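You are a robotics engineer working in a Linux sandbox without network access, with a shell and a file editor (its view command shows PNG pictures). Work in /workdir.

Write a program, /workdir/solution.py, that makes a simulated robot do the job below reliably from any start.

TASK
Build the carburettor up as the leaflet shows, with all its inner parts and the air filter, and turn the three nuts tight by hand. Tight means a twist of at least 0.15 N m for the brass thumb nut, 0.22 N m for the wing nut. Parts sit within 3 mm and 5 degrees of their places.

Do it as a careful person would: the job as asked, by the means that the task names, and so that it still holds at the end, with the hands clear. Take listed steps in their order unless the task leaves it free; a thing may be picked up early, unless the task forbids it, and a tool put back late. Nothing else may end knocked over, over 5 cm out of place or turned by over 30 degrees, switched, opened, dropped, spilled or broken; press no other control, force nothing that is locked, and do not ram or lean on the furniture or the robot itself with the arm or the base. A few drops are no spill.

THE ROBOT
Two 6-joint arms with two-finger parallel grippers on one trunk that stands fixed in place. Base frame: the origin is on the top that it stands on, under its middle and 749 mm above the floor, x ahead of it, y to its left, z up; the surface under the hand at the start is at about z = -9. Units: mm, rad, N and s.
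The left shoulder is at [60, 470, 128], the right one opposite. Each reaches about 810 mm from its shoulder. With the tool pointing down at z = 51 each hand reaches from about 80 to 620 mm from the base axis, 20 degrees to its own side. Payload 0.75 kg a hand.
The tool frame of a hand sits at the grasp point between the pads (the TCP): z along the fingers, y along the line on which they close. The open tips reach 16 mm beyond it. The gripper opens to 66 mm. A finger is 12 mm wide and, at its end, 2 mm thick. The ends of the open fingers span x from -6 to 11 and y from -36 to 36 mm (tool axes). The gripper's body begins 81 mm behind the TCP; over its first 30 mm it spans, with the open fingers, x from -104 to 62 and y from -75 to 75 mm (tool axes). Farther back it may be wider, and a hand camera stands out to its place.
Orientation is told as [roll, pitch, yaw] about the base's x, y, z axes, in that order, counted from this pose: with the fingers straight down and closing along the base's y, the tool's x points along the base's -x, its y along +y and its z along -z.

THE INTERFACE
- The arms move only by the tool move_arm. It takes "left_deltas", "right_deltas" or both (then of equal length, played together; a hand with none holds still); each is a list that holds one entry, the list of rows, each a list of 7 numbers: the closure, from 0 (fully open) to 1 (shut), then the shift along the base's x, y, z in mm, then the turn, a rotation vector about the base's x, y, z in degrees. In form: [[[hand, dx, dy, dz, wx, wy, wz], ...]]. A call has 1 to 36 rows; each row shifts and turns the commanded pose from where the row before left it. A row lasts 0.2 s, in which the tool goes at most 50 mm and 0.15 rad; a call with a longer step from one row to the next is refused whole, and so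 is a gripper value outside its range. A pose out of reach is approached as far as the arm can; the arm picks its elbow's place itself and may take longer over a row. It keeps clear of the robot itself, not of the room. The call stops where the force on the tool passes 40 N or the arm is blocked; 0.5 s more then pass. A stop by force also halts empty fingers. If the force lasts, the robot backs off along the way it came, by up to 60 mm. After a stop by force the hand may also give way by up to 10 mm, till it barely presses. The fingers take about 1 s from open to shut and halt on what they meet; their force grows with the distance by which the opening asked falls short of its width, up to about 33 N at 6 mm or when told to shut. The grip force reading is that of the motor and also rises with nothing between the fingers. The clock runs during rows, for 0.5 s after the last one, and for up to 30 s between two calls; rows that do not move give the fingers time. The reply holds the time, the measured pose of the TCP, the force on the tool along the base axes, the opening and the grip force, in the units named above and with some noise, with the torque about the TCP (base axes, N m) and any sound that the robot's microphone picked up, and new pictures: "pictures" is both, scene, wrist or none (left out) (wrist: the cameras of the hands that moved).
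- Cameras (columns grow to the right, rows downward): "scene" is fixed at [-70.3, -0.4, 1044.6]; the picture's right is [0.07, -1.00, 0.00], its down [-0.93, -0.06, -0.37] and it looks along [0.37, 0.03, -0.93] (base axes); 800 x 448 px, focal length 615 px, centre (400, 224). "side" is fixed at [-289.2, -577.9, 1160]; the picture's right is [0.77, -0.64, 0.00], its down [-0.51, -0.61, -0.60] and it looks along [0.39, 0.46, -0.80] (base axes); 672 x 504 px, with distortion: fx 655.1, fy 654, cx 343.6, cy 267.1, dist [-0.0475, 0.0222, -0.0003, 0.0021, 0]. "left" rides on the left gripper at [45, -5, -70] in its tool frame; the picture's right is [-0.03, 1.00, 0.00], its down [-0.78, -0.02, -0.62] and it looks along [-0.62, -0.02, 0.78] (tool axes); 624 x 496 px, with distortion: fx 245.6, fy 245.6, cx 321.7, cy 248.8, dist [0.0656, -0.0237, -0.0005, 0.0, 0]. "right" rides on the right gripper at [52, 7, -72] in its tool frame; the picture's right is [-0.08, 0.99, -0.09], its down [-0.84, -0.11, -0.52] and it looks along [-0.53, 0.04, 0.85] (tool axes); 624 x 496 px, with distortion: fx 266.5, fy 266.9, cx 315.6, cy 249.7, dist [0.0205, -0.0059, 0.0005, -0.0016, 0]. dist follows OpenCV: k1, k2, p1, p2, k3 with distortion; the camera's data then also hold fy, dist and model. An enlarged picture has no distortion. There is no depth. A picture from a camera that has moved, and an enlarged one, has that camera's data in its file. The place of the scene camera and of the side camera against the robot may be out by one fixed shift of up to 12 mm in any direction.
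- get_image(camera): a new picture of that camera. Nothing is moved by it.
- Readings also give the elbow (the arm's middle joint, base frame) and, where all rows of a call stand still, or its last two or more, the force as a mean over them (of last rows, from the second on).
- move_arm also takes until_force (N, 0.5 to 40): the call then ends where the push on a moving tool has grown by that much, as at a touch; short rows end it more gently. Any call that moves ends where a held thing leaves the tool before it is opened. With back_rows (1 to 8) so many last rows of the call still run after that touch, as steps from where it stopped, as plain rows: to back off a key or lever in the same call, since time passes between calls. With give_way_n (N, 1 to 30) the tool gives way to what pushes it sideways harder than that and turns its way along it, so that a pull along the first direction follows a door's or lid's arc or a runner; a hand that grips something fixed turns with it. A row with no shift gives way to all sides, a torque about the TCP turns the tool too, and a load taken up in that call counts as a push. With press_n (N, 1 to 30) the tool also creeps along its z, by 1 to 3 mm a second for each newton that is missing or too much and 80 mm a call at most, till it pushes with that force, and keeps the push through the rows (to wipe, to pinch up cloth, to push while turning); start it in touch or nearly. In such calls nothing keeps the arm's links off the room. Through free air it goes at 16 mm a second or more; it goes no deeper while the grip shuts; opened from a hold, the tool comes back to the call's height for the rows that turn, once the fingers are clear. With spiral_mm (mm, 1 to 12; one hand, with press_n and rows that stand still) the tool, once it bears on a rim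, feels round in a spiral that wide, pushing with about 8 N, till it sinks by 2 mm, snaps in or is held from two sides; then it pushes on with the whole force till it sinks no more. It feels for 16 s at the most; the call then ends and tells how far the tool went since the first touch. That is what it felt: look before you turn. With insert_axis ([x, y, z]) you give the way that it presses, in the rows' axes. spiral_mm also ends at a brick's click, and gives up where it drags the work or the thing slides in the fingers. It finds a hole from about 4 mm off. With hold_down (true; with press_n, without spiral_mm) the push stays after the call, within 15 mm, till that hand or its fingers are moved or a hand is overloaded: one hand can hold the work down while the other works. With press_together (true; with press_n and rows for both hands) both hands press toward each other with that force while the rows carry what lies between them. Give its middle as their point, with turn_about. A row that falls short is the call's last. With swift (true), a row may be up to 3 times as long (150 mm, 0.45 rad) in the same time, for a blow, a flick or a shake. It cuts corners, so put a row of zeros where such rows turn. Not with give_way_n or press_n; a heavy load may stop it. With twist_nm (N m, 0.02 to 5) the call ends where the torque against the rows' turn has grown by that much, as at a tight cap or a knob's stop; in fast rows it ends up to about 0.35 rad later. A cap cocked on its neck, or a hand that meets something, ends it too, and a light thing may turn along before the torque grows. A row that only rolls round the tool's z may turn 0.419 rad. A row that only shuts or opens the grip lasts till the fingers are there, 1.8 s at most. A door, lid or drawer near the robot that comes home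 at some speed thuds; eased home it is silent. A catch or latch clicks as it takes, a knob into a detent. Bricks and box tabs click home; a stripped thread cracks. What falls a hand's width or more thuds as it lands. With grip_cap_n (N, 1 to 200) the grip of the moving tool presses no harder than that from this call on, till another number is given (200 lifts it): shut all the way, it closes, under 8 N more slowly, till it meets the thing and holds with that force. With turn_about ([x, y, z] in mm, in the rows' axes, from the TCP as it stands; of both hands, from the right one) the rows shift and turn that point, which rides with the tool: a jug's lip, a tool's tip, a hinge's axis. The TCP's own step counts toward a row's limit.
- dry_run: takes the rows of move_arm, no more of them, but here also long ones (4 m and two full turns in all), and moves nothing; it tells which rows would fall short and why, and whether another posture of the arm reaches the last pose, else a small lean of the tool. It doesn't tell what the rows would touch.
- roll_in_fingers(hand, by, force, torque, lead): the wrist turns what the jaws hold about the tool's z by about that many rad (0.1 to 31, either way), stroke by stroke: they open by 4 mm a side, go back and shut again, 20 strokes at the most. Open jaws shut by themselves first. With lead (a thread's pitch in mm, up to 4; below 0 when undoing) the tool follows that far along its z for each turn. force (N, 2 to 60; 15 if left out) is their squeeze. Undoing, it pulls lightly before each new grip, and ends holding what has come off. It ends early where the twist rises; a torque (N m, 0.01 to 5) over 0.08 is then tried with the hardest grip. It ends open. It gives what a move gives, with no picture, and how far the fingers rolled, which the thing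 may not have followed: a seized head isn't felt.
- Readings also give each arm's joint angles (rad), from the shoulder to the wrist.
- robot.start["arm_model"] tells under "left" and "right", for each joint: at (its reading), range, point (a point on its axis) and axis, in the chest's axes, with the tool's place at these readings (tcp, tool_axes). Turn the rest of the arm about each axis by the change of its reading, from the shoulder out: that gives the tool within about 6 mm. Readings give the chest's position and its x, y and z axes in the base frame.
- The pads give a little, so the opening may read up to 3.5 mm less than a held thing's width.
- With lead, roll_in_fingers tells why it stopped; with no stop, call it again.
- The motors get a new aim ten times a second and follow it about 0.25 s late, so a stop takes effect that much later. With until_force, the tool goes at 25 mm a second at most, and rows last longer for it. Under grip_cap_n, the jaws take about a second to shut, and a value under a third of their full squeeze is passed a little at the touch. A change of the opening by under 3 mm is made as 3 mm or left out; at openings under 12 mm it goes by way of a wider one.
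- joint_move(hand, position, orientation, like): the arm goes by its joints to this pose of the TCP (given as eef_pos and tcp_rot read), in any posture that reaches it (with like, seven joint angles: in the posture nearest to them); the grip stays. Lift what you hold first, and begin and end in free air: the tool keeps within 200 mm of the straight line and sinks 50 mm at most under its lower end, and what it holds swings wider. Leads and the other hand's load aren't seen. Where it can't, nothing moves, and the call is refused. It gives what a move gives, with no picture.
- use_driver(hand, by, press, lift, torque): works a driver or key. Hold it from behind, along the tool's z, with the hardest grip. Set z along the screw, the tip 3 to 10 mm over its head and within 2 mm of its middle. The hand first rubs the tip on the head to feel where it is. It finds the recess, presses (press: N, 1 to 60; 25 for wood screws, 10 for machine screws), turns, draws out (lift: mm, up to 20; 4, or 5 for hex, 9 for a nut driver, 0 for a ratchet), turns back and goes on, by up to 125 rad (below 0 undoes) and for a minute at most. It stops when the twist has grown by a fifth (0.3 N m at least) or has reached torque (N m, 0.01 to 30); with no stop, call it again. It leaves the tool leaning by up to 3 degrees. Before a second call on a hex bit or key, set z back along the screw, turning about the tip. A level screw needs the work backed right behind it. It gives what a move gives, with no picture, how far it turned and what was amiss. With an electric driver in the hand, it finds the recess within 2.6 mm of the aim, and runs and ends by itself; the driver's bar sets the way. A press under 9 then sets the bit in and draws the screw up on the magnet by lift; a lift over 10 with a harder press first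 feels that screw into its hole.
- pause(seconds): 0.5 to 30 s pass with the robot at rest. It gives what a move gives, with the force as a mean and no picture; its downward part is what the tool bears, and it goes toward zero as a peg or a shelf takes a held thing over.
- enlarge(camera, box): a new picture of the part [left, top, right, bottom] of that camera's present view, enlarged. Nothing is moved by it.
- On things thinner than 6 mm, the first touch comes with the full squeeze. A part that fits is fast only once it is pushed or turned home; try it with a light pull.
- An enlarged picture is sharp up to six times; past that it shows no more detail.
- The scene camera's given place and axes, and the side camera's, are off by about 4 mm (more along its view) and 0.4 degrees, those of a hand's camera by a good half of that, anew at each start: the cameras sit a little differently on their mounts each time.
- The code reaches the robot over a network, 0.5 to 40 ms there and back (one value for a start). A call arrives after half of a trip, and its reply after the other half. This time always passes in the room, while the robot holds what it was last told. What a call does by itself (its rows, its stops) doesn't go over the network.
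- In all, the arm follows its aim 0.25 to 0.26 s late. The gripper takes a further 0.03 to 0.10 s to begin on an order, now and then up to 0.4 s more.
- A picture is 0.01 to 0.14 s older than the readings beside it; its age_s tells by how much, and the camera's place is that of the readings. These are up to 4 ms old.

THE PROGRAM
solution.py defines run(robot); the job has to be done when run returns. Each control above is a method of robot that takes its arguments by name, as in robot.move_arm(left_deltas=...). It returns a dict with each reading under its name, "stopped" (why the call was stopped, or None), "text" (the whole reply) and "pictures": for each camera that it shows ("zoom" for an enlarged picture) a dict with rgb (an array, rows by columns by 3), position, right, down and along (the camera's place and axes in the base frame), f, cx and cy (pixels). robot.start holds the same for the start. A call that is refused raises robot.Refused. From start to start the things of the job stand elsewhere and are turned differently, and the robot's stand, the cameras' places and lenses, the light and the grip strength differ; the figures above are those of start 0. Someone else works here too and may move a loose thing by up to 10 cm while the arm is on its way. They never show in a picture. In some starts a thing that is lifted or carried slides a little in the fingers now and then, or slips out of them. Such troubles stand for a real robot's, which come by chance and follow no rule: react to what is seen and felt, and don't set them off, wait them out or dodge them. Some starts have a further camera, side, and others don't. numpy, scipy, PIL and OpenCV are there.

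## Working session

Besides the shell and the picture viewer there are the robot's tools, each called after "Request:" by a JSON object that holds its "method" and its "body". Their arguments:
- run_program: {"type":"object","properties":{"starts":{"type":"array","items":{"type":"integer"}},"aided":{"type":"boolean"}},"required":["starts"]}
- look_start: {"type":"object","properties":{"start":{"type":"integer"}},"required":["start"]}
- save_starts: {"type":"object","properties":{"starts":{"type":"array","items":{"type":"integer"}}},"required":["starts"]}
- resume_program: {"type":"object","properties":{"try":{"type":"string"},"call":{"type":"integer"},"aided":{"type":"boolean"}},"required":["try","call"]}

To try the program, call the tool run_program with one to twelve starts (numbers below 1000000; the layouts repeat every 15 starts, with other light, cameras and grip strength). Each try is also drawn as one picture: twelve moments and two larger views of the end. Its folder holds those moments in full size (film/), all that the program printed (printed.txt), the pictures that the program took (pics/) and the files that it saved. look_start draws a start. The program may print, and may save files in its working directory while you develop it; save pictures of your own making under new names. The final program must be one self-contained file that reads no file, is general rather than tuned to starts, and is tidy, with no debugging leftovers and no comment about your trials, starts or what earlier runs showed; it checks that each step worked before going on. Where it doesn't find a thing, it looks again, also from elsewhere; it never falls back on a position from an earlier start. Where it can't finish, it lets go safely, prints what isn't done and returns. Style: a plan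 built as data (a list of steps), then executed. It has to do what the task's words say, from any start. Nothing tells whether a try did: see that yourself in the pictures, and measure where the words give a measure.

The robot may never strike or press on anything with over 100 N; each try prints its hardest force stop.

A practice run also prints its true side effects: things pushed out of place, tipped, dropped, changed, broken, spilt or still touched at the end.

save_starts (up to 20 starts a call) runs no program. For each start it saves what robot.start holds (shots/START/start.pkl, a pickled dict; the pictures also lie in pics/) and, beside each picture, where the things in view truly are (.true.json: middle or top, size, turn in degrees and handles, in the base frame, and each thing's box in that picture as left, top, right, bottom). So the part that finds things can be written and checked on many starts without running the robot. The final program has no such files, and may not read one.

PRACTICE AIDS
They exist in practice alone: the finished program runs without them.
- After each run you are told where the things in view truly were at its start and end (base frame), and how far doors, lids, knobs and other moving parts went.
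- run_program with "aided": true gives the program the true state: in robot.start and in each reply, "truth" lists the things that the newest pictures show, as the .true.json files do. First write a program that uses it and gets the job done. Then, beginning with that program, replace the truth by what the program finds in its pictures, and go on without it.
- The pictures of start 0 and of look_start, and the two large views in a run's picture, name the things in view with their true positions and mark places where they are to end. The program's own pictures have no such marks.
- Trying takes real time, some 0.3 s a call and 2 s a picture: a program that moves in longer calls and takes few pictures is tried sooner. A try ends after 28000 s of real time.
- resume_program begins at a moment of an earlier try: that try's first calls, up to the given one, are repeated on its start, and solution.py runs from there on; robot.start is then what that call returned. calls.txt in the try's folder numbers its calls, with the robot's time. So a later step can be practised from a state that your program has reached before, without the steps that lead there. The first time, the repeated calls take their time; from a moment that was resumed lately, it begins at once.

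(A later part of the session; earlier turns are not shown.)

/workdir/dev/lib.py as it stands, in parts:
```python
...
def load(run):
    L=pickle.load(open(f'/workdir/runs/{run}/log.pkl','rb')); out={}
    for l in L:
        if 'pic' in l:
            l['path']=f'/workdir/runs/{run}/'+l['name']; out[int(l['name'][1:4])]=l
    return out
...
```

View /workdir/start0/pics/000_scene.png

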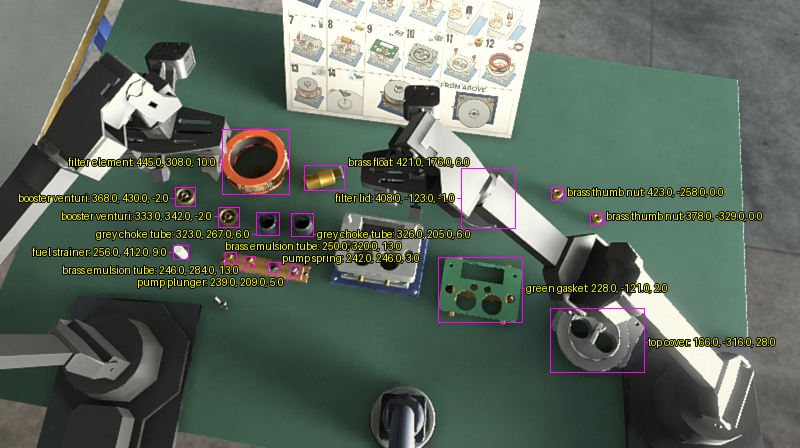

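```bash
cd /workdir && ls . dev runs runs/011_start0 | head -120; W=170 ./lg 011_start0 1 6 11 | head -90
```

```text
.:
build.py
dev
exp.py
lg
m.py
pics
runs
sh.py
shots
solution.py
src
start0
v

dev:
006_start22.pkl
006_start23.pkl
_all.py
cal22.pkl
data.py
debug.py
e1.py
e2.py
kin0.py
lib.py
meas.py
o1
o2
plot.py
rect.py
sight.pkl
t1.py
t10.py
t11.py
t12.py
t13.py
t14.py
t15.py
t16.py
t17.py
t18.py
t19.py
t2.py
t20.py
t21.py
t22.py
t23.py
t24.py
t25.py
t3.py
t4.py
t5.py
t6.py
t7.py
t8.py
t9.py

runs:
002_start1
004_start1
005_start0
005_start23
005_start5
006_start22
006_start23
007_start0
007_start1
007_start11
007_start14
007_start2
007_start22
007_start3
007_start4
007_start5
007_start6
007_start8
007_start9
008_start0
008_start22
009_start0
010_start0
011_start0
011_start22
012_start0
012_start22

runs/011_start0:
calls.txt
d001.jpg
d002.jpg
d003.jpg
d004.jpg
d005.jpg
d006.jpg
d007.jpg
d008.jpg
d009.jpg
d010.jpg
d011.jpg
d012.jpg
d013.jpg
d014.jpg
d015.jpg
d016.jpg
d017.jpg
d018.jpg
d019.jpg
d020.jpg
d021.jpg
d022.jpg
d023.jpg
d024.jpg
d025.jpg
d026.jpg
d027.jpg
d028.jpg
d029.jpg
d030.jpg
d031.jpg
226|STEP 6 pump spring t=320 cpu=53
226|  plan pump spring 10.41 left [-0.89 0.02 0.72 -0.01 0.79 0.01] tilt 2.20
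228|  pic 131 inspect pump spring 0.82 [ 1.03 1.04 -2.52 1.28 -0.95 13.47]
231|  pic 132 inspect pump spring 0.83 [ 0.36 -0.26 -0.98 -0.18 -0.33 -1.29]
236|  shut 13.90 of 15.42
242|  line up [ -1.15 0.97 -11.38 1.67 0.01 0. ] support 0.64
249|  line up [ 0.1 0.45 -0.29 -0.17 0.77 0. ] support 0.67
254|  line up [-0.17 0.2 1.01 -0.54 0.35 0. ] support 0.65
255|  down to 21.87 left [ 0.09 -0.12 -1.39 0.05 0.03 -0.04]
256|  down to 20.00 left [ 0.27 0.04 -0.56 0.1 0.07 0.36]
258|  before release [ -0.54 1.98 -17.5 1.61 4.14 0. ] 0.60
263|  pic 151 seat 0.46 [ 0.46 1.34 6. -0.11 -0.26 0. ]
263|  pic 152 seat 0.46 [ 0.46 1.34 6. -0.11 -0.26 0. ]
263|STEP 7 pump plunger t=372 cpu=60
263|  plan pump plunger 0.20 left [-0.97 0.09 0.61 -0.01 0.83 -0.07] tilt 2.20
265|  pic 153 inspect pump plunger 0.88 [ 0.8 1.34 -2.53 1.64 0.84 0.2 ]
268|  pic 154 inspect pump plunger 0.94 [-0.22 0.02 -0.73 0.33 0.06 0.16]
272|  shut 10.30 of 11.94
277|  line up [ 0.35 -0.5 -9.4 -1.78 -1.77 0. ] support 0.64
283|  line up [-0.88 -0.17 -0.81 -0.52 1.53 0. ] support 0.81
289|  line up [ 0.21 0.15 0.13 0.68 -1.09 0. ] support 0.79
295|  line up [-0.28 0.14 -0.86 0.28 -0.27 0. ] support 0.78
296|  down to 5.95 left [-0.03 0.37 -1.62 0.21 0.1 0.12]
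297|  down to 0.00 left [ 0.15 0.65 -5.11 0.31 0.21 0.11]
299|  before release [-0.14 0.5 -6.13 -0.17 -0.4 0. ] 0.82
304|  pic 177 seat 0.78 [ 0.33 -0.44 6.12 0.35 -0.2 0. ]
304|  pic 178 seat 0.78 [ 0.33 -0.44 6.12 0.35 -0.2 0. ]
304|STEP 8 fuel strainer t=428 cpu=65
304|  plan fuel strainer 0.55 left [-0.32 -0.25 0.96 0.02 0.85 -0.07] tilt 0.93
306|  pic 179 inspect fuel strainer 0.66 [ 0.74 1.66 0.83 -0.48 0.23 -0.89]
309|  pic 180 inspect fuel strainer 0.69 [ 0.21 -0.01 -0.77 -0. 0.67 0.42]
313|  shut 14.90 of 15.62
319|  line up [ 0.13 0.99 -8.43 0.2 -0.78 0. ] support 0.52
324|  line up [ 0.09 0.14 0.86 -0.09 -0.25 0. ] support 0.53
325|  down to 21.87 left [ 0.78 -0.34 -0.83 0.12 0.16 -0.1 ]
326|  down to 0.00 left [ 0.55 -0.61 -1.57 0.29 0.21 -0.13]
328|  before release [ 0.45 -0.58 -1.79 -0.28 0.99 0. ] 0.72
333|  pic 195 seat 0.78 [-0.46 0.16 0. -0.07 -0.4 0. ]
333|  pic 196 seat 0.78 [-0.46 0.16 0. -0.07 -0.4 0. ]
333|STEP 9 float t=470 cpu=70
333|  plan float 8.48 left [-0.74 0.66 -0.29 0.1 1.39 0.44] tilt 12.68
335|  pic 197 inspect float 0.58 [0.84 5.42 1.88 4.24 2.94 0.8 ]
338|  pic 198 inspect float 0.62 [ 0.05 -1.55 -2.97 -1.88 -0.8 0.88]
342|  shut 26.40 of 26.51
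348|  line up [ -0.46 0.67 -14.19 0.69 1.45 -0.32] support 0.50
352|  line up [ 0.9 3.03 0.95 2.17 -2.14 0.61] support 0.55
359|  line up [-0.83 -0.01 -1.34 2.47 -0.6 0.41] support 0.65
363|  line up [-0.56 -0.18 1.46 -0.54 2.67 -0.41] support 0.63
368|  line up [ 0.61 0.15 -1.41 0.24 -2.03 0.32] support 0.62
374|  line up [ 0.56 0.29 -1.08 -0.2 -0.38 0.35] support 0.62
380|  line up [-0.15 0.31 -0.2 -0. 0.25 0.1 ] support 0.63
381|  down to 21.82 left [-0.36 0.57 0.12 0. 0.06 -0.03]
382|  down to 16.00 left [ 0.45 0.15 0.41 0.09 -0.12 -0.05]
384|  before release [ 0.11 -0.21 -15.54 -0.86 1.88 -0.2 ] 0.57
389|  pic 233 seat 0.57 [ 0.81 -1.84 0.23 -0.75 -1.3 -0.11]
389|  pic 234 seat 0.57 [ 0.81 -1.84 0.23 -0.75 -1.3 -0.11]
389|STEP 10 gasket t=552 cpu=81
389|  plan gasket 11.08 right [ 1.04 0.17 0.56 0.12 0.68 -0.52] tilt 10.18
392|  pic 235 inspect gasket 0.91 [ 0.38 0.01 -0.72 -0.06 -0.19 0.39]
396|  pic 236 inspect gasket 0.91 [-0.61 0.33 -0.37 -0.04 0.01 0.05]
401|  shut 20.40 of 20.85
407|  line up [-1. -0.96 -3.7 0.56 -0.47 -0.34] support 0.83
410|  line up [-0.23 0.37 0.45 0.17 0.42 -0.16] support 0.81
417|  line up [ 0.29 0.12 1.48 0.22 0.46 -0.06] support 0.80
418|  down to 21.52 left [-0.5 0.18 -1.45 0.09 -0.13 0.09]
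419|  down to 20.00 left [ 0.11 0.01 -1.45 0.11 0.09 0.09]
421|  before release [ 0.35 -0.57 -20.91 0.19 0.07 0.02] 0.81
426|  surprise left 26.45
426|  pic 255 seat 0.79 [-0.18 0.03 -0.47 0.26 0.42 0.39]
426|  pic 256 seat 0.79 [-0.18 0.03 -0.47 0.26 0.42 0.39]
426|STEP 11 top cover t=610 cpu=89
426|  plan top cover 1.95 right [ 0.97 -0.45 1.16 0.02 0.68 -0.12] tilt 10.24
428|  pic 257 inspect top cover 0.79 [ 1.17 -2.18 2.08 -0.16 0.5 -0.09]
431|  pic 258 inspect top cover 0.79 [-0.61 0.73 -0.3 -0.09 -0.1 0.28]
436|  shut 39.40 of 38.77
442|  line up [ 3.61 -9.14 4.28 -0.25 0.5 1. ] support 0.66
448|  line up [ 0.71 -0.77 1.05 -1.14 -0.2 0.29] support 0.62
452|  line up [-0.52 0.09 0.35 0.08 0.59 -0.16] support 0.65
456|  line up [-0.07 -0.44 -0.49 -0.69 -0.26 -0.22] support 0.61
459|  line up [ 0.19 -0.08 0.31 0.36 0.22 0.19] support 0.67
460|  down to 19.96 left [ 0.17 0.13 -0.48 0.11 -0.12 -0.11]
461|  down to 0.00 left [ 0.55 -0.12 -0.09 -0.11 -0.02 -0.14]
463|  surprise left 25.29
463|  before release [ 0.95 1.11 -0.97 1.64 -0.5 -0.44] 0.72
468|CRASH un job.carry_out(step) ~~~~~~~~~~~~~^^^^^^ File "solution.py", line 1604, in carry_out self.insert(arm, step) ~~~~~~~~~~~^^^^^^^^^^^ File "solution.py", line 15
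468|END t=676 cpu=102
```

```bash
cd /workdir && cat dev/e2.py exp.py dev/t25.py; ls v pics | head -60; cat lg sh.py
```

```text
def run(robot):
    import pickle
    b=Bench(robot); L=[]; rng=np.random.default_rng(0)
    for side,a in b.arms.items():
        P=raised(a.aim,20)
        a.after(robot.joint_move(hand=side,position=P[:3,3].round(1).tolist(),orientation=Rotation.from_matrix((P@FINGERS_DOWN)[:3,:3]).as_euler("xyz").tolist())); a.aim=P
        a.follow(joint_path(side,[a.joints,joints_for(side,PARKED[side])]),careful=False)
    for side,a in b.arms.items():
        s=-1 if side=="left" else 1
        def go(tag,qs,way):
            r=a.send([tool_at(side,x) for x in list(qs)+[qs[-1]]]); L.append((side,tag,qs[-1],a.joints,way,r["stopped"]))
        for k in range(16):
            while True:
                h=s*rng.uniform(0,1.2); d=rng.uniform(200,640); p=SHOULDERS[side]+[d*np.cos(h),d*np.sin(h),70]
                T=upright(*p,h+rng.uniform(-.5,.5))@pose(turn=(0,-rng.choice([0,0,.2,.4]),0))@upright(yaw=rng.uniform(-1,1))@FINGERS_DOWN
                if p[0]<380 and strain(side,T)<3: break
            q=joints_for(side,T); q0=joints_for(side,a.aim)
            go("fast",joint_path(side,[q0,q]),np.sign(q-q0))
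            w=rng.choice([-1,1],6); v=w*(SLACK*2+.03)
            go("slow",[q-v,q-v,q-v*.75,q-v*.5,q-v*.25,q],w)
        a.follow(joint_path(side,[a.joints,joints_for(side,PARKED[side])]),careful=False)
    pickle.dump(L,open("L.pkl","wb"))
#!/usr/bin/env python
import glob,sys
src=''.join(open(f).read() for f in sorted(glob.glob('/workdir/src/[1-9]*.py')))
src+=open(sys.argv[1]).read()+'\nFIRST, LAST, AIMS = 0, 16, {}\n'+open('/workdir/dev/debug.py').read()
compile(src,'solution.py','exec'); open('/workdir/solution.py','w').write(src)
from lib import *
np.set_printoptions(precision=1,linewidth=250)
for run in('012_start22',):
  L=pickle.load(open(f'../runs/{run}/L.pkl','rb'))
  for side in SHOULDERS:
    X=[l for l in L if l[0]==side]; print(run,side,[l[5] for l in X if l[5]])
    E=np.array([l[2]-l[3] for l in X])*1e3; W=np.array([l[4] for l in X]); F=np.array([l[1]=='fast' for l in X])
    def arms(q,p):
        fr=link_frames(side,q); P=apply(fr[-1],p)
        return [-np.cross(f[:3,ax],P-f[:3,3])[2]/1000 for f,(_,ax) in zip(fr,LINKS)]
    G=np.array([arms(l[3],(0,0,-100)) for l in X]); Gx=np.array([arms(l[3],(100,0,-100)) for l in X])-G
    for j in range(6):
        g=G[:,j] if j<5 else Gx[:,j]
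        A=np.c_[np.ones(len(X)),W[:,j]*~F,W[:,j]*F,g,W[:,j]*(abs(g)-abs(g).mean())]; c=np.linalg.solve(A.T@A+1e-4*np.eye(5),A.T@E[:,j]); r=E[:,j]-A@c
        print(' ',j,c,'res %.1f %.1f'%(r[~F].std(),r[F].std()))
    if side=='right':
        for l,e in list(zip(X,E))[1::2]: print(l[3],l[4],e.round(),difference(tool_at(side,l[2]),tool_at(side,l[3]))[:3])
pics:

v:
a.png
b.png
c.png
d.png
m0scene.png
m0side.png
m11scene.png
m11side.png
m14scene.png
m14side.png
m1scene.png
m1side.png
m22scene.png
m22side.png
m2scene.png
m2side.png
m3scene.png
m3side.png
m4scene.png
m4side.png
m5scene.png
m5side.png
m6scene.png
m6side.png
m8scene.png
m8side.png
m9scene.png
m9side.png
#!/bin/bash
# lg run [level] [from-step] [to-step]
awk -F'|' -v L=${2:-1} -v A=${3:--1} -v B=${4:-99} 'BEGIN{s=-1} $3~/^STEP/{split($3,w," "); s=w[2]} $1<=L && s>=A && s<=B {sub(/^[^|]*\|/,""); print}' /workdir/runs/$1/log.txt | cut -c1-${W:-260}
import sys,cv2,numpy as np
# sh.py run scale cols n1 n2 ...   (n may be run:n)
run,sc,cols=sys.argv[1],float(sys.argv[2]),int(sys.argv[3]); ims=[]
for a in sys.argv[4:]:
    r=run
    if ':' in a: r,a=a.split(':')
    for n in (range(int(a.split('-')[0]),int(a.split('-')[1])+1) if '-' in a else [int(a)]):
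        m=cv2.imread(f'/workdir/runs/{r}/d{n:03d}.jpg')
        if m is not None: k=sc*624/m.shape[1]; ims.append(cv2.resize(m,None,fx=k,fy=k,interpolation=cv2.INTER_AREA))
h=max(m.shape[0] for m in ims); w=max(m.shape[1] for m in ims); M=np.zeros((-(-len(ims)//cols)*h,cols*w,3),np.uint8)
for i,m in enumerate(ims): M[i//cols*h:i//cols*h+m.shape[0],i%cols*w:i%cols*w+m.shape[1]]=m
cv2.imwrite('/workdir/v/a.png',M)
```

```bash
cd /workdir && ls shots shots/0 shots/0/pics; ls runs/007_start0 runs/007_start0/pics | head -40; python - <<'E'
import json
d=json.load(open('/workdir/shots/0/pics/000_scene.true.json'))
for t in (d if isinstance(d,list) else d.get('things',d)): print(t)
E
```

```text
shots:
0
1
10
11
12
13
14
15
16
17
18
19
2
20
21
22
23
24
25
26
27
28
29
3
31
34
39
4
44
5
59
6
7
8
9

shots/0:
pics
start.pkl

shots/0/pics:
000_left.json
000_left.png
000_left.true.json
000_right.json
000_right.png
000_right.true.json
000_scene.json
000_scene.png
000_scene.true.json
000_side.json
000_side.png
000_side.true.json
runs/007_start0:
calls.txt
film
film.png
log.pkl
p002_left_leaf.png
p004_scene_all.png
p005_scene_tile.png
p006_scene_tile.png
p007_scene_tile.png
p008_scene_tile.png
p009_scene_tile.png
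p010_scene_tile.png
p011_scene_tile.png
p012_scene_tile.png
p013_scene_tile.png
p014_side_all.png
p015_side_tile.png
p016_side_tile.png
p017_side_tile.png
p018_side_tile.png
p019_side_tile.png
p020_side_tile.png
p021_side_tile.png
p022_side_tile.png
p023_side_tile.png
pics
printed.txt
solution.py

runs/007_start0/pics:
000_left.json
000_left.png
000_right.json
000_right.png
000_scene.json
000_scene.png
000_side.json
000_side.png
004_zoom.json
{'name': 'brass emulsion tube', 'centre': [250.0, 320.0, 13.0], 'size': [12.0, 12.0, 37.0], 'yaw': -96.0, 'tilt': 0, 'foot_top_z': [-5.0, 31.0], 'box': [225, 252, 236, 263]}
{'name': 'brass emulsion tube', 'centre': [246.0, 284.0, 13.0], 'size': [12.0, 12.0, 37.0], 'yaw': -96.0, 'tilt': 0, 'foot_top_z': [-5.0, 31.0], 'box': [245, 256, 255, 267]}
{'name': 'pump spring', 'centre': [242.0, 246.0, 3.0], 'size': [15.0, 15.0, 16.0], 'yaw': -96.0, 'tilt': 0, 'foot_top_z': [-5.0, 11.0], 'box': [268, 262, 278, 272]}
{'name': 'pump plunger', 'centre': [239.0, 209.0, 5.0], 'size': [16.0, 16.0, 21.0], 'yaw': -96.0, 'tilt': 0, 'foot_top_z': [-5.0, 16.0], 'box': [290, 265, 299, 276]}
{'name': 'fuel strainer', 'centre': [256.0, 412.0, 9.0], 'size': [16.0, 16.0, 36.0], 'yaw': -95.0, 'tilt': 0, 'foot_top_z': [-9.0, 26.0], 'box': [173, 245, 188, 259]}
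{'name': 'grey choke tube', 'centre': [326.0, 205.0, 6.0], 'size': [35.0, 35.0, 30.0], 'yaw': -94.0, 'tilt': 0, 'foot_top_z': [-9.0, 20.0], 'box': [291, 213, 313, 236]}
{'name': 'grey choke tube', 'centre': [323.0, 267.0, 6.0], 'size': [35.0, 35.0, 30.0], 'yaw': -100.0, 'tilt': 0, 'foot_top_z': [-9.0, 20.0], 'box': [256, 212, 279, 235]}
{'name': 'booster venturi', 'centre': [333.0, 342.0, -2.0], 'size': [35.0, 35.0, 15.0], 'yaw': -91.0, 'tilt': 0, 'foot_top_z': [-9.0, 6.0], 'box': [218, 207, 239, 227]}
{'name': 'booster venturi', 'centre': [368.0, 430.0, -2.0], 'size': [35.0, 35.0, 15.0], 'yaw': -94.0, 'tilt': 0, 'foot_top_z': [-9.0, 6.0], 'box': [175, 187, 195, 206]}
{'name': 'brass float', 'centre': [421.0, 176.0, 6.0], 'size': [72.0, 27.0, 31.0], 'yaw': -69.0, 'tilt': 0, 'foot_top_z': [-9.0, 21.0], 'box': [304, 165, 344, 190]}
{'name': 'green gasket', 'centre': [228.0, -121.0, 2.0], 'size': [137.0, 98.0, 2.0], 'yaw': -96.0, 'tilt': 0, 'foot_top_z': [2.0, 3.0], 'box': [438, 257, 522, 322]}
{'name': 'top cover', 'centre': [166.0, -316.0, 28.0], 'size': [137.0, 134.0, 76.0], 'yaw': -118.0, 'tilt': 0, 'foot_top_z': [-9.0, 66.0], 'box': [550, 308, 644, 372]}
{'name': 'filter element', 'centre': [445.0, 308.0, 10.0], 'size': [119.0, 119.0, 38.0], 'yaw': -109.0, 'tilt': 0, 'foot_top_z': [-9.0, 28.0], 'box': [222, 129, 289, 194]}
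{'name': 'filter lid', 'centre': [408.0, -123.0, -1.0], 'size': [123.0, 123.0, 17.0], 'yaw': -79.0, 'tilt': 0, 'foot_top_z': [-9.0, 8.0], 'box': [461, 168, 515, 228]}
{'name': 'brass thumb nut', 'centre': [423.0, -258.0, 0.0], 'size': [20.0, 20.0, 19.0], 'yaw': -90.0, 'tilt': 0, 'foot_top_z': [-9.0, 10.0], 'box': [551, 187, 563, 200]}
{'name': 'brass thumb nut', 'centre': [378.0, -329.0, 0.0], 'size': [20.0, 20.0, 19.0], 'yaw': -124.0, 'tilt': 0, 'foot_top_z': [-9.0, 10.0], 'box': [590, 212, 602, 225]}
```

View /workdir/runs/007_start0/p002_left_leaf.png

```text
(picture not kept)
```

```bash
cd /workdir && W=200 ./lg 011_start0 3 7 7 | tail -42 | cut -c1-190; ls runs/011_start0/film
```

```text
286|   follow l 7 miss [ 0.35 -0.39 0.49] q [-0.52 -0.39 2.32 0.52 -0.42 -1.31] way [-1. 1. 1. 1. -1. -1.] slack [ 1.88 16.95 8.24 1.97 5.4 4.14]
287|    reply l F [1.1, 0.1, 2.3] T [0.22, 0.13, 0.0] gap 10.30 33.30
287|   follow l 7 miss [0.15 0.01 0.19] q [-1.24 -1.2 2.75 2.52 -3.06 -2.5 ] way [-1. 1. 1. 1. -1. -1.] slack [ 1.88 16.95 8.24 1.97 5.4 4.14]
287|  settled 4 [-0.15 -0.01 -0.19]
288|  pic 163 left body 0.71 [ 0.08 -0.03 0.47 -0.03 -0.11 -0.23]
289|  pic 164 right body 0.69 [-0.12 -0.41 0.32 0.01 0.04 0.04]
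289|  pic 165 load 0.79 [-0.17 -0.13 -0.11 -0.71 0.91 0.03]
289|  pic 166 load 0.79 [-0.17 -0.13 -0.11 -0.71 0.91 0.03]
289|  line up [ 0.21 0.15 0.13 0.68 -1.09 0. ] support 0.79
290|    reply l F [0.8, -3.0, 2.9] T [0.16, 0.09, 0.02] gap 10.30 32.70
290|   follow l 7 miss [ 0.2 0.28 -0.28] q [-1.95 -0.27 -0.39 3.54 -0.27 2.54] way [-1. 1. 1. 1. -1. -1.] slack [ 1.88 16.95 8.24 1.97 5.4 4.14]
291|    reply l F [1.4, -3.2, 2.5] T [0.21, 0.1, -0.01] gap 10.30 33.30
291|   follow l 7 miss [-0.6 -1.12 -0.18] q [ 4.09 -2.72 3.86 -5.52 -0.76 -1.63] way [-1. 1. 1. 1. -1. -1.] slack [ 1.88 16.95 8.24 1.97 5.4 4.14]
292|    reply l F [1.9, -0.9, 3.0] T [0.21, 0.15, 0.02] gap 10.30 33.70
292|   follow l 7 miss [-0.4 0.18 0.12] q [ 1.65 -1.84 3.5 -2.68 -5.91 11.14] way [-1. 1. 1. 1. -1. -1.] slack [ 1.88 16.95 8.24 1.97 5.4 4.14]
293|    reply l F [1.3, -1.5, 3.4] T [0.2, 0.13, 0.07] gap 10.30 32.90
293|   follow l 7 miss [0.1 0.28 0.62] q [-1.41 2.17 -1.54 2.62 0.62 -1.71] way [-1. 1. 1. 1. -1. -1.] slack [ 1.88 16.95 8.24 1.97 5.4 4.14]
293|  settled 4 [-0.1 -0.28 -0.62]
294|  pic 167 left body 0.72 [-0.16 0.23 0.17 -0.16 -0.18 -0.17]
295|  pic 168 right body 0.69 [-0.19 -0.47 0.42 0.02 0.04 0.08]
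295|  pic 169 load 0.78 [-0.04 -0.1 -0. -0.1 0.2 0.02]
295|  pic 170 load 0.78 [-0.04 -0.1 -0. -0.1 0.2 0.02]
295|  line up [-0.28 0.14 -0.86 0.28 -0.27 0. ] support 0.78
296|    reply l F [1.3, -2.7, 5.1] T [0.25, 0.12, 0.05] gap 10.30 33.50
296|   follow l 3 miss [ 0.03 -0.36 1.6 ] q [ 0.26 3. 0.27 -0.1 0.81 -1.72] way [-0. 1. 1. 0. -1. -0.] slack [ 1.88 16.95 8.24 1.97 5.4 4.14]
296|  down to 5.95 left [-0.03 0.37 -1.62 0.21 0.1 0.12]
297|    reply l F [0.8, -1.4, 9.6] T [0.24, 0.16, 0.05] gap 10.30 33.10
297|   follow l 3 miss [ 0.01 -0.57 5.09] q [ 0.88 7.08 5.12 -1.1 -5.65 -0.52] way [-0. 1. 1. 0. -1. -1.] slack [ 1.88 16.95 8.24 1.97 5.4 4.14]
297|  down to 0.00 left [ 0.15 0.65 -5.11 0.31 0.21 0.11]
298|  pic 171 left body 0.77 [-0.32 0. -0.12 -0.12 -0.04 0.05]
299|  pic 172 right body 0.67 [-0.1 -0.25 0.31 -0.01 0.05 0.05]
299|  pic 173 load 0.82 [-0.18 0.34 0.85 0.84 0.41 -0. ]
299|  pic 174 load 0.82 [-0.18 0.34 0.85 0.84 0.41 -0. ]
299|  before release [-0.14 0.5 -6.13 -0.17 -0.4 0. ] 0.82
300|    reply l F [1.5, -4.0, 0.1] T [0.15, 0.02, 0.0] gap 20.40 0.10
301|    reply l F [0.0, 2.0, -5.1] T [-0.2, -0.1, 0.01] gap 20.40 0.20
301|   follow l 6 miss [ 0.4 -0.11 -2.16] q [-0.13 -7.36 5.22 -1.3 -4.52 -8.95] way [-0. -1. -1. 0. 1. 1.] slack [ 1.88 16.95 8.24 1.97 5.4 4.14]
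302|    reply l F [2.2, -2.9, -3.2] T [-0.1, -0.05, 0.0] gap 65.80 0.00
303|  pic 175 left body 0.66 [-0.03 0.13 -0.11 -0.16 -0.07 -0.02]
304|  pic 176 right body 0.67 [-0.15 -0.42 0.29 -0.08 0.06 -0.07]
304|  pic 177 seat 0.78 [ 0.33 -0.44 6.12 0.35 -0.2 0. ]
304|  pic 178 seat 0.78 [ 0.33 -0.44 6.12 0.35 -0.2 0. ]
00_0s.png
01_29s.png
02_56s.png
03_112s.png
04_141s.png
05_177s.png
06_222s.png
07_276s.png
08_344s.png
09_452s.png
10_559s.png
11_677s.png
```

```bash
cd /workdir && python sh.py 011_start0 0.8 3 132 144 148 151 152 178 && ls runs/011_start0/pics | wc -l
```

```text
372
```

View /workdir/v/a.png

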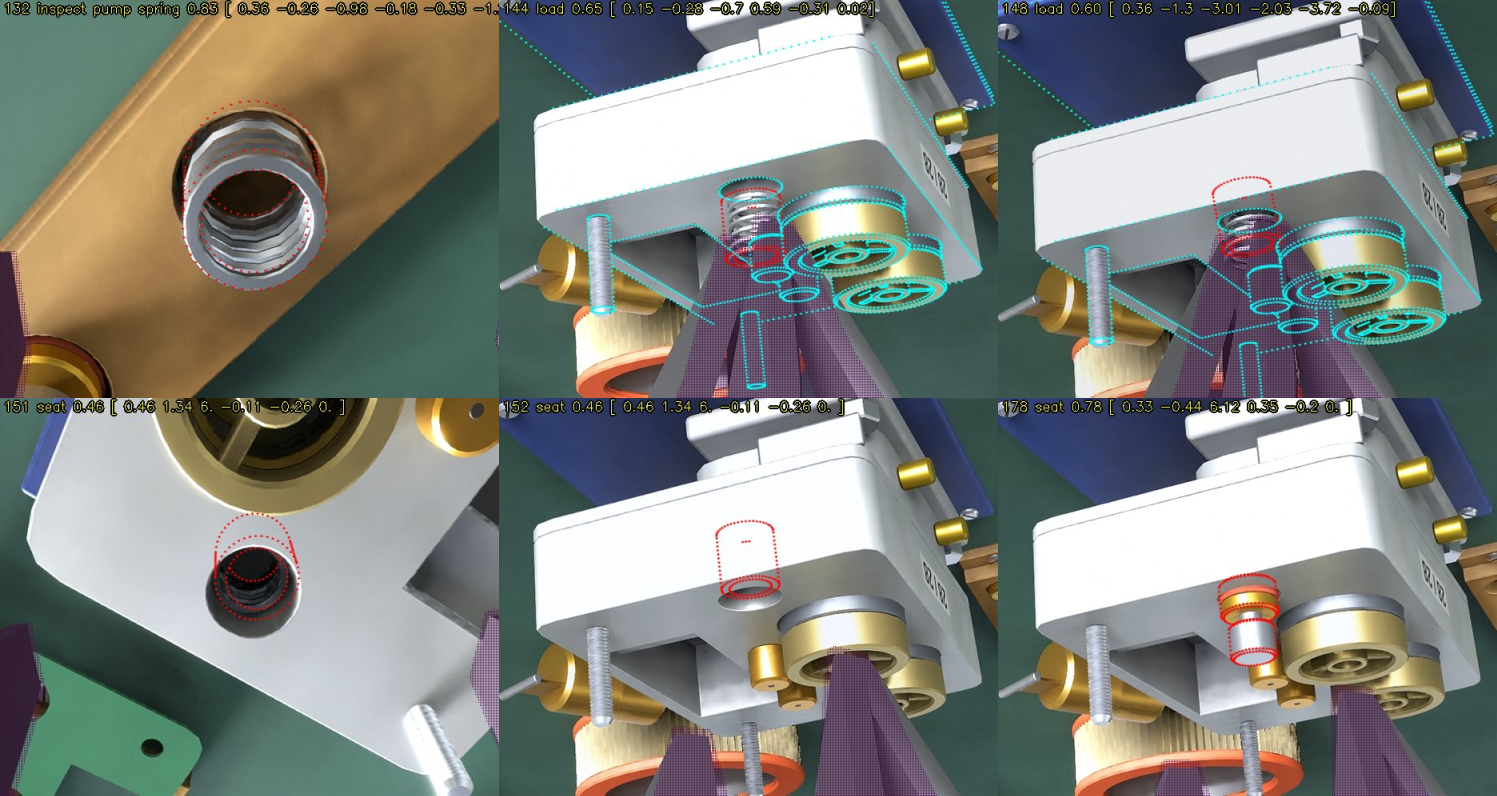

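```bash
cd /workdir && W=175 ./lg 011_start0 3 11 11 | grep -v "pic\|AIMS" | sed 's/slack.*//' | head -48; cd dev && python t25.py | head -14; sed -i "s/012_start22/012_start0/" t25.py; ls ../runs/012_start0
```

```text
426|STEP 11 top cover t=610 cpu=89
426|  plan top cover 1.95 right [ 0.97 -0.45 1.16 0.02 0.68 -0.12] tilt 10.24
426|  travel right [ 162.75 -315.54 127.46] spare 9.11 rows 14
427|    reply r F [3.3, 4.4, 3.1] T [-0.12, 0.18, 0.04] gap 66.00 0.00
427|   follow r 14 miss [ 3.37 -2.08 13.76] q [ 30.32 45.12 18.88 -7.56 -23.69 39.82] way [-1. -1. 1. -1. -1. 1.] 
429|    reply r F [0.3, -2.1, 4.4] T [-0.16, 0.06, 0.03] gap 66.00 0.10
429|   follow r 5 miss [-0.87 -2.15 1.07] q [ -0.96 7.34 0.74 5.27 -12.9 10.54] way [ 1. 1. 1. 1. -1. 1.] 
430|    reply r F [-2.9, -0.9, 3.3] T [-0.18, 0.09, 0.04] gap 66.00 0.10
430|   follow r 7 miss [-1.18 -0.72 0.21] q [-0.91 1.88 0.19 -1.46 -7.04 0.07] way [-1. 1. 1. 1. -1. -1.] 
430|  settled 1 [ 1.18 0.72 -0.21]
432|    reply r F [-1.0, 0.2, 3.5] T [-0.16, 0.13, 0.01] gap 54.20 0.00
433|    reply r F [1.0, -1.7, 4.0] T [-0.14, 0.17, -0.03] gap 54.20 0.00
433|   follow r 7 miss [-2.83 -3.4 1.77] q [ -0.68 30.58 -12.51 0.59 -11.53 11.69] way [ 1. 1. 1. -1. -1. 1.] 
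434|    reply r F [0.4, 0.1, 3.6] T [-0.17, 0.11, 0.02] gap 54.20 0.10
434|   follow r 7 miss [-1.2 -0.95 -0.64] q [ 2.59 1.05 -3.2 -6.28 -2.26 12.81] way [-1. 1. 1. 1. -1. -1.] 
435|    reply r F [0.6, -0.7, 5.2] T [-0.11, 0.14, 0.0] gap 54.20 0.10
435|   follow r 7 miss [0.5 0.05 0.26] q [ 2.34 1.55 -0.28 -0.65 1.31 1.65] way [-1. 1. 1. 1. -1. -1.] 
435|  settled 2 [-0.5 -0.05 -0.26]
435|  at grip right [0.31 0.39 0.21]
436|    reply r F [1.2, -1.2, 6.9] T [-0.08, 0.26, 0.02] gap 39.40 33.20
436|  shut 39.40 of 38.77
437|    reply r F [0.5, 2.7, -9.0] T [0.18, -0.06, -0.05] gap 39.40 33.20
437|   follow r 5 miss [0.91 1.71 2.84] q [-1.79 10.84 2.76 0.06 1.35 -7.58] way [-0. -1. -1. -1. 1. 1.] 
437|  watcher 4.17 [172.38 258.36 178.01]
437|  travel left [172.38 258.36 178.01] spare 10.02 rows 4
438|    reply l F [3.9, -4.6, 2.1] T [-0.21, 0.0, -0.02] gap 66.00 0.20
438|   follow l 4 miss [-0.37 0.75 2.68] q [ 1.54 12.48 -0.38 -2.51 -0.93 -4.2 ] way [-1. -1. 1. 1. 1. -1.] 
438|  travel right [255.62 59.18 165.87] spare 5.25 rows 15
439|    reply r F [-4.7, -13.8, -4.9] T [0.08, -0.11, -0.08] gap 39.60 33.00
439|   follow r 15 miss [ -7.12 11.28 -35.52] q [-22.9 -57.32 -12.94 10.1 44.87 -44.9 ] way [ 1. 1. -1. 1. 1. -1.] 
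440|    reply r F [5.0, 16.0, 3.6] T [-0.29, -0.18, 0.06] gap 39.60 32.50
440|   follow r 4 miss [ -3.98 9.45 -15.05] q [-11.78 -40.46 21.79 -3.51 14.66 -12.44] way [-1. -1. 1. 1. -1. -1.] 
442|  line up [ 3.61 -9.14 4.28 -0.25 0.5 1. ] support 0.66
443|    reply r F [6.0, 14.7, -0.6] T [-0.17, 0.1, 0.05] gap 39.60 33.10
443|   follow r 7 miss [ 0.28 -0.29 -14.17] q [ -2.54 -21.26 -6.53 9.08 5.02 -10.36] way [-1. -1. 1. 1. -1. -1.] 
444|    reply r F [6.4, 16.8, -1.8] T [-0.13, 0.06, 0.0] gap 39.60 33.30
444|   follow r 7 miss [ 0.98 0.01 -7.87] q [ 2.39 -13.22 -1.86 -2.28 2.68 0.44] way [-1. -1. 1. 1. -1. -1.] 
445|    reply r F [6.1, 16.2, -1.5] T [-0.14, 0.1, -0.01] gap 39.60 33.80
445|   follow r 7 miss [ 0.38 0.01 -1.57] q [ 1.08 -4.39 2.79 -1.25 -2.29 -0.16] way [-1. -1. 1. 1. -1. -1.] 
446|    reply r F [5.9, 16.2, -1.4] T [-0.19, 0.09, 0.01] gap 39.60 32.60
446|   follow r 7 miss [-0.12 0.11 -0.57] q [ 0.05 -5.01 7.33 -0.78 -6.98 -1.94] way [-1. -1. 1. 1. -1. -1.] 
446|  settled 4 [ 0.12 -0.11 0.57]
448|  line up [ 0.71 -0.77 1.05 -1.14 -0.2 0.29] support 0.62
449|    reply r F [6.0, 17.2, -1.5] T [-0.16, 0.12, 0.0] gap 39.60 33.00
449|   follow r 7 miss [0.17 0.96 0.02] q [-1.51 -5.28 9.82 3.21 -4.29 -3.83] way [-1. -1. 1. 1. -1. -1.] 
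450|    reply r F [6.9, 16.1, -0.6] T [-0.16, 0.11, 0.02] gap 39.60 32.90
450|   follow r 7 miss [-0.13 -0.14 -0.18] q [-0.15 1.95 -4.14 0.04 3.01 2.83] way [-1. -1. 1. 1. -1. -1.] 
450|  settled 2 [0.13 0.14 0.18]
012_start22 left []
  0 [-0.6  1.3  2.8  0.   0. ] res 1.3 2.7
  1 [  3.9  13.9  12.9 -58.7  26.2] res 1.3 1.0
  2 [-16.1   8.6   6.4  34.1   0.1] res 2.1 2.4
  3 [  -0.4    3.2    1.  -214.6  190.2] res 1.8 1.6
  4 [ -0.2   4.5   2.9 -61.9 131.8] res 1.9 2.8
  5 [  -0.1    0.7    4.4 -251.1 -204.1] res 2.6 3.4
012_start22 right []
  0 [-0.3  1.7  3.   0.   0. ] res 1.3 2.3
  1 [  4.2  14.8  13.7 -57.5  29.6] res 2.0 2.5
  2 [ 11.4   5.9   7.7 -59.1   9.9] res 2.6 3.0
  3 [  0.    2.    1.9 -66.   42.3] res 2.0 1.6
  4 [ -0.6   3.3   1.2 -60.   -2.7] res 2.7 1.8
  5 [  1.8   1.6   3.3 185.2 173.6] res 2.8 3.1
calls.txt
film
film.png
log.txt
pics
printed.txt
solution.py
```

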